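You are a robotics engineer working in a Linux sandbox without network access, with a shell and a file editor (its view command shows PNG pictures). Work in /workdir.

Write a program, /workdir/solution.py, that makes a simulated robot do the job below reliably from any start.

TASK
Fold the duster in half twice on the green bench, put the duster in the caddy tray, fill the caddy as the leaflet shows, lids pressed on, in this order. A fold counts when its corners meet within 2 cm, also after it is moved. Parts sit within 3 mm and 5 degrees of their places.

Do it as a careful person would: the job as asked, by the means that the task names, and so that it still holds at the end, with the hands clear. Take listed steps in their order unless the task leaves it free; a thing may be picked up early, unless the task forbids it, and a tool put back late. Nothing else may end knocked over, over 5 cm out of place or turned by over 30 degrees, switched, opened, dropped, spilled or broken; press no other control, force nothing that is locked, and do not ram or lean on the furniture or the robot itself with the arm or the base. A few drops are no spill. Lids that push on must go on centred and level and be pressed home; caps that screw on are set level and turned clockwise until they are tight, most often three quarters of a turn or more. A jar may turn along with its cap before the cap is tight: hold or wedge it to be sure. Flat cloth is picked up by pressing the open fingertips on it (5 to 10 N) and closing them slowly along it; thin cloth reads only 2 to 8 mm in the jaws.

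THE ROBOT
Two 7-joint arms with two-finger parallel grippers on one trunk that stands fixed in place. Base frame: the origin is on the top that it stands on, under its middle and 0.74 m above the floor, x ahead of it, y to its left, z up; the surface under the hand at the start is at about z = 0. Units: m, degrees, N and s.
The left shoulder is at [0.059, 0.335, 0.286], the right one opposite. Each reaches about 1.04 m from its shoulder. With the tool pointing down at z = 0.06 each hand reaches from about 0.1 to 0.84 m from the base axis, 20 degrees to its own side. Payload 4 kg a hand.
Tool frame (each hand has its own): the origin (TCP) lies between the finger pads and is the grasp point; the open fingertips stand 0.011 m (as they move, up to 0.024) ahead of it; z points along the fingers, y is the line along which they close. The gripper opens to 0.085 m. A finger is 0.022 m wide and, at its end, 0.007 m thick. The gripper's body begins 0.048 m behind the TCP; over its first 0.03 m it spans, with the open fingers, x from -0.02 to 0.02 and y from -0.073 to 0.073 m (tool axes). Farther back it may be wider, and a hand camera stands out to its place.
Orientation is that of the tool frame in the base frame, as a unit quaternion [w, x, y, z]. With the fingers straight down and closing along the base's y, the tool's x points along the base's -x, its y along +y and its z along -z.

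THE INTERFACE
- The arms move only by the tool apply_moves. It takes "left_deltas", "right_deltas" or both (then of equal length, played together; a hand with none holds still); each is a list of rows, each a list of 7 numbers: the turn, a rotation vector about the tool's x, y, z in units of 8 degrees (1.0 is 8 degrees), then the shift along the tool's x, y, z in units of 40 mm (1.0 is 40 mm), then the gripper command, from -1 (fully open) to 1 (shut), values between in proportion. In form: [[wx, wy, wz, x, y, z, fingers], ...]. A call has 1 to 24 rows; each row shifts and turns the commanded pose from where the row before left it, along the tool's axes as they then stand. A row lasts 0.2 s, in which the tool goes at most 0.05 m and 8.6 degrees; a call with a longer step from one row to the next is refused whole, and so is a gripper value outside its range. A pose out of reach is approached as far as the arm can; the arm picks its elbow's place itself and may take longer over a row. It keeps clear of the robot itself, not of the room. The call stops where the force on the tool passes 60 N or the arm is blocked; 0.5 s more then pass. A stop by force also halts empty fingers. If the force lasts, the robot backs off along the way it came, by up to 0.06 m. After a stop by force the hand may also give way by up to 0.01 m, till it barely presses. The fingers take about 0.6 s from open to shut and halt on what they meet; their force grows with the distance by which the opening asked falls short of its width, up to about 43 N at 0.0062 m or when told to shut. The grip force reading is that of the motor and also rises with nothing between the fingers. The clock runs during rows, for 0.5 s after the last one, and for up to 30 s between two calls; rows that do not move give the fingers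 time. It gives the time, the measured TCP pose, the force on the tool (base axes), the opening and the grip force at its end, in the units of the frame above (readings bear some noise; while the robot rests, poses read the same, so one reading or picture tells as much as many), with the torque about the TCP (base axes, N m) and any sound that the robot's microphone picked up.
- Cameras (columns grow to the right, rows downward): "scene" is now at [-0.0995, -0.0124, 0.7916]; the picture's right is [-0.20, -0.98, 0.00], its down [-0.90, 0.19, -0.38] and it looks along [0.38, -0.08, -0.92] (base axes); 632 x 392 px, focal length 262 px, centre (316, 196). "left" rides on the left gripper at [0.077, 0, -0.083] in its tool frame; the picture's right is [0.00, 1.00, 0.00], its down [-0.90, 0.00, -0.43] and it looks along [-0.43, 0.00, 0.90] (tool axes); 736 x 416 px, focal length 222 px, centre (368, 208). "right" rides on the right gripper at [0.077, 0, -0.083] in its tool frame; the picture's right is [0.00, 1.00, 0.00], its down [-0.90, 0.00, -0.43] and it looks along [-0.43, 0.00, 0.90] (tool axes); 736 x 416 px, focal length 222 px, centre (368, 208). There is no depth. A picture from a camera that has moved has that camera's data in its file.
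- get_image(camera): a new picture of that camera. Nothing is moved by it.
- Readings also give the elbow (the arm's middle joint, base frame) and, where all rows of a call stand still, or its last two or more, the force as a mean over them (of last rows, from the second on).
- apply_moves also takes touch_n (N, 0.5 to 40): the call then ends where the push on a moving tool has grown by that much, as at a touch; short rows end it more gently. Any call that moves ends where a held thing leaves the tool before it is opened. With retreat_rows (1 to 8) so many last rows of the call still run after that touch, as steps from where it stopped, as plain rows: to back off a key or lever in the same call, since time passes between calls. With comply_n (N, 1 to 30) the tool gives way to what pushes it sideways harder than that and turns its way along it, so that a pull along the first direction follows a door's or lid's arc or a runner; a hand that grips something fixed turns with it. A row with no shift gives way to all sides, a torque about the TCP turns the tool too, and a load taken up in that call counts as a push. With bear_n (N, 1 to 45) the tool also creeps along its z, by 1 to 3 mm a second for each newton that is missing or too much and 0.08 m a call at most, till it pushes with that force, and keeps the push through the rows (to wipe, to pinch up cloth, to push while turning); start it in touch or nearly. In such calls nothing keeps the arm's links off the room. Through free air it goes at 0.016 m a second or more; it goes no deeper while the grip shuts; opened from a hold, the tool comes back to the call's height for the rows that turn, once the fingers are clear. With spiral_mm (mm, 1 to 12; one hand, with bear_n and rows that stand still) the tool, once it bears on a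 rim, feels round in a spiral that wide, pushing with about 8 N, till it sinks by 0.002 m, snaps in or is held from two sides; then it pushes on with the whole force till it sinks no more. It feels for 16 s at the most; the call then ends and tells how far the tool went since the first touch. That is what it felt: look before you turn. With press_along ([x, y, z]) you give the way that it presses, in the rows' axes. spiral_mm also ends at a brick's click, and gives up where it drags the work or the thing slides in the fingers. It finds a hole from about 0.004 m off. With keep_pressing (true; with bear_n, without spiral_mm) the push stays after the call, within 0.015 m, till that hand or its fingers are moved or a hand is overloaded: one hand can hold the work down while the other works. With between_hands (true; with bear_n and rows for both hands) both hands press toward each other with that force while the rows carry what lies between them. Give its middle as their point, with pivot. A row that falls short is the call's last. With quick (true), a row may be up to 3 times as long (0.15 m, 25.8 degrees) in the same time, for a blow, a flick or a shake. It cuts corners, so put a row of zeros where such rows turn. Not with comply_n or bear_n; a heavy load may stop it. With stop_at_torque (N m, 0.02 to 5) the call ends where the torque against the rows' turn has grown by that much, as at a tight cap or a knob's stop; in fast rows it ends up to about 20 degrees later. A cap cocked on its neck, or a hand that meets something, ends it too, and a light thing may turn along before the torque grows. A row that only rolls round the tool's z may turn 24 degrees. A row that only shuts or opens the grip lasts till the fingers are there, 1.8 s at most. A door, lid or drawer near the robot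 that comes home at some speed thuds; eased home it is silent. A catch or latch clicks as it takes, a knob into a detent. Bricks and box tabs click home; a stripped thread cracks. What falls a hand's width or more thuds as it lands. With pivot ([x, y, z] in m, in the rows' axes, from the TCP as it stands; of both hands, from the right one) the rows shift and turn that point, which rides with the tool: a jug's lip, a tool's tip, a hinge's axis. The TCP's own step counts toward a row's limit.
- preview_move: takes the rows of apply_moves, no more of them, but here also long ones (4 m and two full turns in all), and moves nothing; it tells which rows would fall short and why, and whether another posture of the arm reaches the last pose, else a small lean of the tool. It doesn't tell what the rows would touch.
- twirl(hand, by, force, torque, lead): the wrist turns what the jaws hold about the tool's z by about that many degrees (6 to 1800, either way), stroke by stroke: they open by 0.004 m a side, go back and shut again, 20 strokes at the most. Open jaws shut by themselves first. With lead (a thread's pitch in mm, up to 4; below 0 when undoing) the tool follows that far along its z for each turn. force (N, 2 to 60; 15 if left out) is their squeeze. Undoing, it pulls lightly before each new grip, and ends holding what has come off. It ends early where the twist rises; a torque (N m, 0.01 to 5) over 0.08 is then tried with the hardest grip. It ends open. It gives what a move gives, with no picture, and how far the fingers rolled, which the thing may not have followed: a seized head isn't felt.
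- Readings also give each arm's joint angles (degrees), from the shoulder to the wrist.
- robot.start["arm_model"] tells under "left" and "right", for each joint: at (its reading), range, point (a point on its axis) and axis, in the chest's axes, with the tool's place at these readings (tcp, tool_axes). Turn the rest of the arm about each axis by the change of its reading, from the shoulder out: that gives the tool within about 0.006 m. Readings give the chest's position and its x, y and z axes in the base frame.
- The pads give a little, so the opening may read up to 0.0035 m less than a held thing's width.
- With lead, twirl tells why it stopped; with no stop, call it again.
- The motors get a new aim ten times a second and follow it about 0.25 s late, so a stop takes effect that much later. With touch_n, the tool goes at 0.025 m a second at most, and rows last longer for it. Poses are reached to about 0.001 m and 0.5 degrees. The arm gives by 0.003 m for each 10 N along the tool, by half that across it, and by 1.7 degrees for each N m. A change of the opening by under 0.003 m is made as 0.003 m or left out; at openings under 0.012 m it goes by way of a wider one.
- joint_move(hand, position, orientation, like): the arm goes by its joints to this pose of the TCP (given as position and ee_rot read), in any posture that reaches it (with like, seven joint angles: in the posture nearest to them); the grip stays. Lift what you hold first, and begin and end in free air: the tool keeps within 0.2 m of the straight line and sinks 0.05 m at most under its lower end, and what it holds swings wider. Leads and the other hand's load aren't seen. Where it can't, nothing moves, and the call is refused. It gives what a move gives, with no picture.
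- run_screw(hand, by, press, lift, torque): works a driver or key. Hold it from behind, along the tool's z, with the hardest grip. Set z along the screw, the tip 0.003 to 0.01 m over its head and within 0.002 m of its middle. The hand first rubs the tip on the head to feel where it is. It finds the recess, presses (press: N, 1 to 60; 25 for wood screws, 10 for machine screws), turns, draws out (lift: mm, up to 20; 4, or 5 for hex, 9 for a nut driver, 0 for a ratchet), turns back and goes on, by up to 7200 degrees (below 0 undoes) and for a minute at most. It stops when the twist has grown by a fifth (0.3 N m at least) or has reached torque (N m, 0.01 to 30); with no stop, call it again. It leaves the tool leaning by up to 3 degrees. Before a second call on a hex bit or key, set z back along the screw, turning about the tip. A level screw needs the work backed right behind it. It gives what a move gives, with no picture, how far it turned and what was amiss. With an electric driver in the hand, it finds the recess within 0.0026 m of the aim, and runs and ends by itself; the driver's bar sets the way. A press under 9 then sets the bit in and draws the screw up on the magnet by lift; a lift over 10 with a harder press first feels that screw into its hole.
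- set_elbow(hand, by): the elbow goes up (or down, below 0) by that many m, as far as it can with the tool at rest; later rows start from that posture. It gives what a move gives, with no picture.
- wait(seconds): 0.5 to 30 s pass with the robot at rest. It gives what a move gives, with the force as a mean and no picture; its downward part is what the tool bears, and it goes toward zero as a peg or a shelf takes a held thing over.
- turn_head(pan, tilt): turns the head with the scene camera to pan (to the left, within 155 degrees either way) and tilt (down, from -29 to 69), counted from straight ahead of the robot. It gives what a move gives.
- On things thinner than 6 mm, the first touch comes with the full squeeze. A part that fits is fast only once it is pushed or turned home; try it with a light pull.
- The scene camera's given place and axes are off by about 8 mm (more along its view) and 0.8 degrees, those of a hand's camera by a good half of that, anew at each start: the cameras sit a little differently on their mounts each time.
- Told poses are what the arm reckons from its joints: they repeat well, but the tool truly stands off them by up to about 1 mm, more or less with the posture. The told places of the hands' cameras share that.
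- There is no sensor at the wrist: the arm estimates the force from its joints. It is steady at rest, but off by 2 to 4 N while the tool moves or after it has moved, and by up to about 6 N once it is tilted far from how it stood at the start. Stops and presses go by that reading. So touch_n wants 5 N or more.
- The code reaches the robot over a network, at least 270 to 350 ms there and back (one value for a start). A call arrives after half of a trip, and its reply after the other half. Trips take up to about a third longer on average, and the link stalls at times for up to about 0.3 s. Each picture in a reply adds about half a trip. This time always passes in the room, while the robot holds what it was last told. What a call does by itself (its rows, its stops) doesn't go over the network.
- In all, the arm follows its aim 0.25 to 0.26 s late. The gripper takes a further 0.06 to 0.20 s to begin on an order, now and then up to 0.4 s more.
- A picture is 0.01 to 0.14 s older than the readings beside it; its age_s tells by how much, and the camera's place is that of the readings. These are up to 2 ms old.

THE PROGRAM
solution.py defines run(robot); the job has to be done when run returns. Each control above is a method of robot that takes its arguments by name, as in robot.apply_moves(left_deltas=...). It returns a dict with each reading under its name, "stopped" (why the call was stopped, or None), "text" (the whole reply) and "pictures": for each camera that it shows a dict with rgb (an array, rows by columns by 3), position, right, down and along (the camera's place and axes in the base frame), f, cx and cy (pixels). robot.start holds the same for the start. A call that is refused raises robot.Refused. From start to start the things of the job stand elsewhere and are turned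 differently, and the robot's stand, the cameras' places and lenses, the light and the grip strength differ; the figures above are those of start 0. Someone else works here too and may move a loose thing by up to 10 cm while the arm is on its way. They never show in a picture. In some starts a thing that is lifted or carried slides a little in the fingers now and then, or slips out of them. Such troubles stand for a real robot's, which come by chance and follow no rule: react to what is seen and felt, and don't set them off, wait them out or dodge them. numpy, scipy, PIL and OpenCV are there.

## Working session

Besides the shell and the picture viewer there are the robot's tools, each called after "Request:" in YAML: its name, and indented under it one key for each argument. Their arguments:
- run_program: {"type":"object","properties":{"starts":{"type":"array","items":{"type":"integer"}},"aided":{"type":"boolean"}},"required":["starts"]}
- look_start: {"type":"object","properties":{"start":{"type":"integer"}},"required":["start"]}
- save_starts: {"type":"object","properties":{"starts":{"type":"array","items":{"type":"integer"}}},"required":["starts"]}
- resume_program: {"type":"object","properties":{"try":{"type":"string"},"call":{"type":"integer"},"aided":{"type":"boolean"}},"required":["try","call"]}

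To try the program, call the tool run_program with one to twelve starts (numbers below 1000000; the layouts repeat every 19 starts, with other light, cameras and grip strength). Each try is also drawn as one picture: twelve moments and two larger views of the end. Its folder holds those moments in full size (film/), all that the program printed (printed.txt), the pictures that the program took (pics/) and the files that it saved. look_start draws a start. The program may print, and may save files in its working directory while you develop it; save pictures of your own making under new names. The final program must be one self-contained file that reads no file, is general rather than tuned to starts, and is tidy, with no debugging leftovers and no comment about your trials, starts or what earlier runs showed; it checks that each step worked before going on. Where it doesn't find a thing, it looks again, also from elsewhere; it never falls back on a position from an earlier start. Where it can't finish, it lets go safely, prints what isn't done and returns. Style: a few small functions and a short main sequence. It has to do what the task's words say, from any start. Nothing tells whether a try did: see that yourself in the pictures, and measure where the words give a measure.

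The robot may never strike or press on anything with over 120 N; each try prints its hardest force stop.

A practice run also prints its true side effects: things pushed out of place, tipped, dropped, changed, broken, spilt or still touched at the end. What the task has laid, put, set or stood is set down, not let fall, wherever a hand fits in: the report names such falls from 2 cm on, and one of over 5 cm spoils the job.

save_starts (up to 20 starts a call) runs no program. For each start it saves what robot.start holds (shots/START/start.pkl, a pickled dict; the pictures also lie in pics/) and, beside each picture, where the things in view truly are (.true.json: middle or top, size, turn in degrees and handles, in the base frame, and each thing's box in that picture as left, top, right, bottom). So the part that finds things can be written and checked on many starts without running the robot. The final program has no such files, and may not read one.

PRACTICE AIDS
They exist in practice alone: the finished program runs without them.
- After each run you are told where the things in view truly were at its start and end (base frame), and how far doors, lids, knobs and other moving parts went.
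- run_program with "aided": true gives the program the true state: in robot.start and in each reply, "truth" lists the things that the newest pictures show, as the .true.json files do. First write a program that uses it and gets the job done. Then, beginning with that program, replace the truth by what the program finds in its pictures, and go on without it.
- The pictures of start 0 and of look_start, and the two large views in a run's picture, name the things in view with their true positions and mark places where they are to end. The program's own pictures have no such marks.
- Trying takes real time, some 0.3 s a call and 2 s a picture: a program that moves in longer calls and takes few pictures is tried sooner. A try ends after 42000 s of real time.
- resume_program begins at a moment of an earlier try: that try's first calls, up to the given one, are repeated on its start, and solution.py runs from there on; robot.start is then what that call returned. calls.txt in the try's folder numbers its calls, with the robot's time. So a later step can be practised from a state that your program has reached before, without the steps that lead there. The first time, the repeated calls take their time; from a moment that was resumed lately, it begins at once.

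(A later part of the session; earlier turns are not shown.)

```bash
cd /workdir && cat src/85_cloth.py
```

```text
# ---------------------------------------------------------------- handling the duster

TRAY = np.array([0, 0.079, 0.018])    # the middle of the tray's floor on the caddy


def beside(rig, x, y):
    """A place on the bench: x ahead of the robot, y to the left of the caddy's middle."""
    return np.array([x, rig.room.board[1, 3] + y, 0])


def over_tray(rig, points):
    return (np.abs(apply(inv(rig.room.caddy), points) - TRAY)[..., :2] < 0.108).all()


def stand_back(rig, y):
    rig.travel("right", pose(apply(rig.room.board, (-0.04, y, 0.2)), downward(-120)))


def stand_aside(rig):
    rig.travel("left", pose(beside(rig, 0.42, 0.5) + 0.25 * Z, downward(250, 25)))


def overview(rig, middle):
    """Look at the whole duster from two places above it."""
    stand_back(rig, min(0.05, middle[1] - rig.room.board[1, 3] - 0.33))
    rig.jaws({"left": FULL_OPEN})
    for _ in range(3):
        spots = [level(middle, 0.25) + (-0.025, y, 0) for y in (-0.06, 0.06)]
        pictures = []
        for spot in sorted(spots, key=lambda spot: norm(spot - rig.tool("left")[:3, 3])):
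            rig.travel("left", pose(spot.clip((0.3, -1, 0), (0.48, 1, 1)), downward(200, -15)))
            pictures.append(look(rig, "left"))
        view = TopView(pictures, middle)
        if over_tray(rig, view.middle):
            view = TopView(pictures, middle, height=0.022)
        if view.whole:
            return view
        middle = view.middle
    raise Trouble("the duster is partly hidden")


def holding(rig, holds, square=False):
    """Poses for a series of holds. The hands keep their slants, so they do not twist the cloth that they grip."""
    stances, shortfall = rig.stances(holds, square)
    if shortfall > 0.015:
        raise NoRoom("the hands have no room there")
    return stances


def upright(rig, tips, yaws, square=False):
    """The poses that put the fingertips of the left hand, or of both, on these points from above."""
    return holding(rig, [{hand: (tip, yaw, 0, 0) for hand, tip, yaw in zip(HANDS, tips, yaws)}], square)[0]


def abreast(middle, height, line, close, tilt=0):
    """A hold for both hands at the ends of a line from the right one to the left one. Close together, both cameras stand outside.

    A tilt moves the wrists to the right of that line."""
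    left, right = level(middle, height) + np.outer([0.5, -0.5], line)
    if close:
        return {"left": (left, bearing(line) + 180, 6, -tilt), "right": (right, bearing(line), 6, tilt)}
    return {"left": (left, bearing(line) + 180, 3, -tilt), "right": (right, bearing(line) + 180, -3, -tilt)}


def tips_of(rig, hands=HANDS):
    return np.array([apply(rig.tool(h), Z * fingertip(0)) for h in hands])


def carry(rig, stances, speed=0.1):
    """Move through these poses, and make sure that the cloth is still held."""
    rig.glide({h: [s[h] for s in stances] for h in stances[0]}, speed)
    if min(rig.width(h) for h in stances[0]) < 0.0008:
        raise Trouble("the duster is not in the fingers")


def come_down(rig, view, grips, onward, opening):
    """Bring the fingertips down on the cloth, unless it has moved since it was seen."""
    low = {h: shifted(f, Z * (0.005 + 0.011 * abs(f[2, 0]))) for h, f in grips.items()}
    rig.jaws(dict.fromkeys(grips, min(opening, 0.025)))
    apart = {h: 0.03 * unit(level(f[:3, 3] - np.mean(list(grips.values()), axis=0)[:3, 3])) for h, f in grips.items()}
    rig.line_up({h: [shifted(low[h], 0.05 * Z + apart[h]), low[h], *(s[h] for s in onward)] for h in grips})
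    hand = min(grips)
    close = TopView([look(rig, hand)], apply(grips[hand], Z * fingertip(0)), 0.04)
    agreement = np.mean((view.at(view.mask, close.points(np.argwhere(close.seen))) > 0.5) == close.mask[close.seen])
    log('  agree', round(agreement, 2))
    if agreement < 0.75:
        raise Trouble("the duster has moved")
    rig.jaws(dict.fromkeys(grips, opening))
    rig.glide({h: [low[h] @ pose(Z * (fingertip(0) - fingertip(opening)))] for h in grips}, 0.08)


def rub(rig, hands, opening, force, goals=None):
    """Press the fingertips on the cloth and close or open them slowly along it; the hands may meanwhile move to given poses."""
    start, count = rig.command(hands[0]), round(abs(rig.opening[hands[0]] - opening) / 0.0045)
    rig.opening.update(dict.fromkeys(hands, opening))
    rows = {h: np.c_[np.zeros((count + 4, 6)), np.pad(np.linspace(start, rig.command(h), count), (3, 1), "edge")] for h in hands}
    for hand in goals or ():
        move = inv(rig.tool(hand)) @ goals[hand]
        rows[hand][4:-1, :6] = np.r_[Rotation.from_matrix(move[:3, :3]).as_rotvec(degrees=True) / 8, move[:3, 3] / 0.04] / (count - 1)
    with suppress(Slipped):    # layers that shift between the fingers
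        rig.play(rows, bear_n=force)


def shut_on(rig, hands, force, goals=None):
    rub(rig, hands, 0, force, goals)
    rig.play(dict.fromkeys(hands, [[0] * 6 + [1]]))
    log('  shut', rig.robot.n, [(rig.width(h), round(angle_between(rig.tool(h)[:3, 2], -Z))) for h in hands])
    if min(rig.width(h) for h in hands) < 0.0008:
        raise Trouble("the fingers closed on nothing")


def on_top(rig, hands, force):
    """The reading at which hands that now touch nothing will press with this force."""
    return force + max(0, *(-rig.force(h) @ rig.tool(h)[:3, 2] for h in hands))


def pinch(rig, view, grips, onward):
    """Bring the open fingertips down to the cloth and take hold of it."""
    come_down(rig, view, grips, onward, 0.045)
    shut_on(rig, list(grips), 8)
    cnote(rig, 'pinched', grips)


def release(rig, stances, opening=0.016):
    """Open the fingers a little and move them off the cloth through these poses."""
    rig.jaws(dict.fromkeys(stances[0], opening), 3)
    try:
        rig.glide({h: [s[h] for s in stances] for h in stances[0]}, 0.05)
    except Slipped:    # cloth that still leant on a finger
        rig.glide({h: [s[h] for s in stances[-2:]] for h in stances[0]}, 0.05)


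def stepped(stance, *steps):
    return [{hand: shifted(frame, step) for hand, frame in stance.items()} for step in steps]


def drag_along(rig, view, spot, goal):
    """Press the shut fingertips on the cloth and draw it along the bench."""
    yaw = (bearing(spot - view.middle) - 35) % 180 + 125
    start, end = (upright(rig, [level(p, 0.001)], [yaw]) for p in (spot, goal))
    come_down(rig, view, start, [end], 0)
    rig.play({"left": [[0] * 6 + [1]] * 6}, bear_n=8)
    rig.glide({"left": [end["left"]]}, 0.09, bear_n=8)
    cnote(rig, 'slid', ['left'])
    rig.glide({"left": [shifted(rig.tool("left"), 0.07 * Z)]}, 0.08)
    return level(goal) + 0.13 * unit(level(view.middle - goal))


def draw_out(rig, view):
    """Draw the duster along by a corner, which pulls out what lies loose. A heap is drawn away from the robot."""
    moves, heaped = [], view.area < 0.35 * SIDE ** 2
    for goal in (beside(rig, *place) for place in ((0.65, 0.35), (0.65, 0.56), (0.28, 0.56), (0.26, 0.35), (0.28, 0.23), (0.42, 0.23))):
        furthest = view.corner_towards(unit(level(goal - view.middle)))
        for corner, worth in [(c, 1 + 0.6 * c.hemmed) for c in view.corners] + [(furthest, 0.3)]:
            way = level(goal - corner.point)
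            outward = np.interp(angle_between(way, corner.point - view.middle), [50 + 30 * heaped, 90], [1, 0])
            gain = 50 + np.maximum(-view.folds() @ unit(way), 0).sum() + 300 * heaped * unit(way)[0]
            moves.append((worth * outward * gain * min(norm(way), 0.24), corner, goal))
    for _, corner, goal in sorted(moves, key=lambda move: -move[0])[:12]:
        spot = corner.point + 0.014 * unit(corner.sides.sum(axis=0))
        if ground(rig, spot[None])[0] == 0:
            with suppress(NoRoom):
                log('  drag', mm(corner.point[:2] - beside(rig, 0, 0)[:2]), mm(goal[:2] - beside(rig, 0, 0)[:2]))
                return drag_along(rig, view, spot, goal)
    raise NoRoom("the duster is out of reach")


def hang(rig, view):
    """Lift the duster where the fingers have most room, till it falls open, and trail it onto the bench."""
    spots = view.points(np.argwhere(grown(view.mask, -12))[::50])
    spot = spots[np.argmax(rig.gaps(spots[:, None] * [1, 1, 0] + 0.05 * Z, 0).clip(max=0.045) - 0.02 * norm(beside(rig, 0.3, 0.4) - spots))]
    spot = level(spot, ground(rig, spot[None])[0] + 0.04)
    trail = [(beside(rig, x, 0.42) + z * Z, 270, 0, 0) for x, z in ((0.28, 0.38), (0.29, 0.33), (0.54, 0.04), (0.57, 0.012))]
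    above, *moves = (holding(rig, [{"left": hold}])[0] for hold in [(spot, 200, 0, 0), (level(spot, 0.15), 200, 0, 0), *trail])
    rig.jaws({"left": 0.035})
    rig.travel("left", above["left"], *(move["left"] for move in moves))
    rig.glide({"left": [shifted(above["left"], -0.055 * Z)]}, 0.015, touch_n=6)
    shut_on(rig, ["left"], 7)
    log('ACT H' + mm([rig.width('left') * 10]))
    carry(rig, moves[:2], 0.15)
    carry(rig, moves[2:], 0.12)
    release(rig, stepped(moves[-1], 0.06 * Z), 0.025)
    return beside(rig, 0.44, 0.42)


def edge_pairs(view, shortest):
    """Pairs of points on one edge, for the left and the right hand: two corners, or a corner and its hem. The best come first."""
    corners, pairs = [c for c in view.corners if c.hemmed], []
    for pair in [*itertools.combinations(corners, 2), *((c, end) for c in corners for end in view.hem_ends(c))]:
        for left, right in (pair, pair[::-1]):
            line = left.point - right.point
            (a, a_in), (b, b_in) = left.sides_by(-line), right.sides_by(line)
            if (0.13 if pair[1].hemmed else shortest) < norm(line) < 0.31 and -10 < bearing(line) < 150 and max(angle_between([a, -b], -line)) < 40 and a_in @ b_in > 0:
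                pairs.append((abs(bearing(line) - 90) / 100 - 0.2 * a_in[0] - 2 * pair[1].hemmed - 6 * norm(line), left, right))
    return [pair[1:] for pair in sorted(pairs, key=lambda pair: pair[0])]


def stretch(rig, held, widest):
    """Part the hands until the cloth between them is taut; gives a span that is just short of that."""
    if not rig.glide({h: [frame] for h, frame in held(widest).items()}, 0.02, touch_n=7):
        return widest
    span = norm(np.subtract(*tips_of(rig))) - 0.008
    carry(rig, [held(span)])
    return span


def smooth_out(rig, way):
    """Open the pinches on the bench, so that the fingertips wipe them flat."""
    rub(rig, HANDS, 0.045, on_top(rig, HANDS, 4), {h: shifted(rig.tool(h), 0.022 * way) for h in HANDS})
    with suppress(Slipped):
        rig.glide({h: [shifted(rig.tool(h), 0.02 * Z)] for h in HANDS}, 0.05)
    rig.glide({h: [raised(rig.tool(h), 0.085)] for h in HANDS}, 0.08)


def shake(rig, way):
    pass


def spread(rig, view, left, right):
    """Hang the duster up by two points near one edge, and lay it out flat. At the end the hands go back, so that the edge falls forward."""
    line = left.point - right.point
    sides = np.array([left.sides_by(-line), right.sides_by(line)])
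    tips = np.array([level(left.point), level(right.point)]) + 0.02 * sides[:, 0] + 0.045 * sides[:, 1]
    whole, close, first = left.hemmed and right.hemmed, norm(tips[0] - tips[1]) < 0.125, norm(tips[0] - tips[1])
    first, widest = (min(max(first, 0.15), 0.244), 0.244) if whole else (first, first)
    yaws = np.array([bearing(line) + (bearing(side) - bearing(line) + 90) % 180 + 90 for side in sides[:, 0]]) - [0, 180 * close]
    way = heading(5) * np.sign(np.cross(line, sides[:, 1].sum(axis=0))[2])
    start = np.minimum(beside(rig, 0.44, 0.455), (1, 0.305, 0)) - 0.195 * way

    def held(span, *path):
        return holding(rig, [abreast(start + gone * way, height, span * heading(95), close) for gone, height in path], square=len(path) > 1)

    def top(span):
        return held(span, (0, 0.282))[0]

    def down(span):
        return [*(held(span, point)[0] for point in ((0.005, 0.242), (0.04, 0.217), (0.08, 0.187))),
                *held(span, (0.235, 0.055), (0.275, 0.042), (0.272, 0.03), (0.247, 0.006), (0.269, 0.006))]

    midway = holding(rig, [abreast((tips.mean(axis=0) + start) / 2, 0.19, first * unit(unit(line) + Y), close)])[0]
    up = [upright(rig, tips + 0.04 * Z, yaws), midway, top(first)]
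    onward = [*up, top(widest), *down(widest)]
    pinch(rig, view, upright(rig, tips, yaws, square=True), onward)
    log('ACT', ('S' if whole else f's{first * 100:.0f}') + f"{'+' if way[0] > 0 else '-'}" + mm([rig.width(h) * 10 for h in HANDS]))
    carry(rig, up, 0.12)
    span = stretch(rig, top, widest) if first < widest - 0.01 else widest
    cnote(rig, f'up {first:.3f} {span:.3f} {way[0]:.0f}', HANDS)
    shake(rig, way)
    carry(rig, down(span)[:-1])
    smooth_out(rig, way)
    return start + 0.2 * way


def halving(rig, tips, end, angle):
    """Poses that grip the cloth at both ends of a line across its middle, lift it, lay it down on its side, and leave it.

    It lands at a slant and is dragged to its end, so that its layers stay taut."""
    middle, line, back = tips.mean(axis=0), tips[0] - tips[1], heading(angle + 90)
    start, close, turned = end + 0.19 * back, norm(line) < 0.135, norm(line) * heading(angle)
    trail = (0.19, 0.165, 17), (0.18, 0.142, 17), (0.125, 0.12, 17), (0.095, 0.096, 25), (0.04, 0.04, 35), (0, 0.013, 35)
    path = [(middle, 0, line, 0), (middle, 0.05, line, 0), ((middle + start) / 2, 0.17, line, 8),
            (start, 0.17, norm(line) * unit(line + turned), 17), *((end + left * back, height, turned, tilt) for left, height, tilt in trail)]
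    grips, *moves = holding(rig, [abreast(*place, close, tilt) for *place, tilt in path], square=True)
    log('  leans', [round(np.degrees(np.arcsin(f[:3, 2] @ unit(line)))) for f in grips.values()])
    return grips, moves[:4], moves[4:], stepped(moves[-1], -0.022 * back, 0.02 * Z - 0.022 * back, 0.06 * Z)


def lay(rig, up, down, off):
    carry(rig, up)
    cnote(rig, 'hung', HANDS)
    carry(rig, down, 0.08)
    cnote(rig, 'laid', HANDS)
    release(rig, off)


def fold_once(rig, view, ends):
    """Fold the duster in half: pick it up by both ends of its middle line, and lay it down on its side."""
    end = np.minimum(beside(rig, 0.425, 0.4), (1, 0.243, 0))
    grips, up, down, off = halving(rig, ends + np.outer([-0.02, 0.02], unit(ends[0] - ends[1])), end, 45)
    pinch(rig, view, grips, up + down + off)
    lay(rig, up, down, off)
    return end + 0.06 * heading(120)


def take_both_layers(rig, grips):
    """Pinch the doubled duster at its crease, and lift that to raise both layers into a ridge for the other hand."""
    for hand, opening, least, forces in (("right", 0.045, 0.0022, (7, 10, 10)), ("left", 0.04, 0.0031, (5, 8, 10))):
        for force in forces:
            rig.jaws({hand: opening})
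            if hand == "left":
                for mover, height in (("right", 0.03), ("right", 0.003), ("left", 0.005)):
                    rig.glide({mover: [shifted(grips[mover], height * Z)]}, 0.05)
            shut_on(rig, [hand], force := on_top(rig, [hand], force))
            if rig.width(hand) >= least:
                break
            log('ACT regrip' + hand[0])
            rub(rig, [hand], opening, force)
            rig.glide({hand: [shifted(grips[hand], (0.04 if hand == "left" else 0.006) * Z)]}, 0.05)
        else:
            raise Trouble("the fingers hold only one layer of the duster")
    cnote(rig, 'pinched', HANDS)


def fold_again(rig, view):
    """Fold the doubled duster across."""
    ends = (view.quad + np.roll(view.quad, -1, axis=0))[np.argsort(view.size)[2:]] / 2
    ends, end = ends[np.argsort(ends @ view.folds().sum(axis=0))], beside(rig, (rig.room.board[0, 3] + 0.39) / 2, 0.31)
    grips, up, down, off = halving(rig, ends + np.outer([-0.025, 0.012], unit(ends[0] - ends[1])), end, 88)
    come_down(rig, view, grips, up + down + off, 0.045)
    rig.glide({"left": [shifted(rig.tool("left"), 0.04 * Z)]}, 0.08)
    take_both_layers(rig, grips)
    lay(rig, up, down, off)
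    return end + 0.06 * heading(170)


def stow(rig, view):
    """Draw the folded duster into the tray by the corner at which all its layers are joined."""
    corner = view.quad[np.argmax(view.quad @ view.folds().sum(axis=0))]
    way = unit(level(corner - view.middle))

    def held(point, height, angle, tilt):
        return {"right": (level(point, height), angle + 270, 0, -tilt)}

    path = (-0.1, 0.175, 0.09, -70, 20), (-0.08, 0.072, 0.09, -62, 25), (0.002, 0.031, 0.06, -34, 28), (0.05, 0.022, 0.031, -38, 25)
    grip, shut, *moves = holding(rig, [held(corner - 0.009 * way, 0, bearing(way), 5), held(corner - 0.027 * way, 0.005, bearing(way), 15),
                                       held(corner, 0.03, bearing(way), 15),
                                       *(held(apply(rig.room.caddy, (x, y, 0)), *rest) for x, y, *rest in path)], square=True)
    off = stepped(moves[-1], 0.008 * heading(-45), 0.012 * heading(-45) + 0.02 * Z, 0.06 * Z)
    stand_aside(rig)
    come_down(rig, view, grip, moves + off, 0.042)
    shut_on(rig, ["right"], 5, shut)
    carry(rig, moves[:3], 0.08)
    carry(rig, moves[3:], 0.07)
    cnote(rig, 'laid', ["right"], 'right')
    release(rig, off)
    return apply(rig.room.caddy, TRAY)


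def put_down(rig):
    """Lower whatever the fingers still hold, and let go of it."""
    with suppress(Trouble):
        if hands := [h for h in HANDS if rig.opening[h] == 0 and rig.width(h) > 0.0008]:
            if (drop := tips_of(rig, hands)[:, 2].min() - 0.012) > 0.003:
                rig.glide({h: [shifted(rig.tool(h), -drop * Z)] for h in hands}, 0.025, touch_n=6)
    for hand in HANDS:
        let_go(rig, hand)


def loosen(rig, view, stuck):
    """Get the duster to lie more open than it does. Where the last step was of no use, try other means."""
    if ground(rig, view.middle[None])[0] == 0 and stuck < 2:
        for pair in edge_pairs(view, 0.115 if stuck else 0.16 if view.area > 0.35 * SIDE ** 2 else 1):
            try:
                return spread(rig, view, *pair)
            except NoRoom as why:
                log('ACT n' + str(why)[4:5])
        with suppress(NoRoom):
            return draw_out(rig, view)
    with suppress(NoRoom):
        return hang(rig, view)
    return draw_out(rig, view)


def advance(rig, view, stuck, fussy):
    """Take the next step with the duster, going by how it lies. Gives where it should be afterwards."""
    if ground(rig, view.middle[None])[0] == 0:
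        with suppress(NoRoom):
            if view.layers == 4:
                return stow(rig, view)
            if view.layers == 2:
                return fold_again(rig, view)
            if (ends := view.middle_line()) is not None and sum(corner.hemmed for corner in view.corners) >= 4 * fussy:
                return fold_once(rig, view, ends)
    return loosen(rig, view, stuck)


def spot_duster(rig):
    """Roughly where the duster is, by the head's camera."""
    for pan in (None, 25, -25, 60, -60):
        if pan:
            rig.state = rig.robot.turn_head(pan=pan, tilt=66)
        with suppress(Trouble):
            return TopView([look(rig, "scene")], beside(rig, 0.42, 0.1), 0.65).middle
    raise Trouble("the duster is not in view")


def do_duster(rig, middle):
    """Spread the duster, fold it twice and put it in the tray; what is seen to have gone wrong is done again."""
    area = stuck = 0
    for attempt in range(30):
        try:
            middle, view = None, overview(rig, spot_duster(rig) if middle is None else middle)
            vnote(rig, view)
            if view.layers == 4 and over_tray(rig, view.quad):
                return
            middle = view.middle
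            stuck = (stuck + 1) % 3 if area - 0.01 < view.area < min(area + 0.005, 0.65 * SIDE ** 2) else 0
            area, middle = view.area, advance(rig, view, stuck, fussy=attempt % 10 < 7)
        except Trouble as trouble:
            log('TROUBLE', trouble)
            print(f"duster: {trouble}; trying again")
            put_down(rig)
    raise Trouble("the duster is not folded and in the tray")
```

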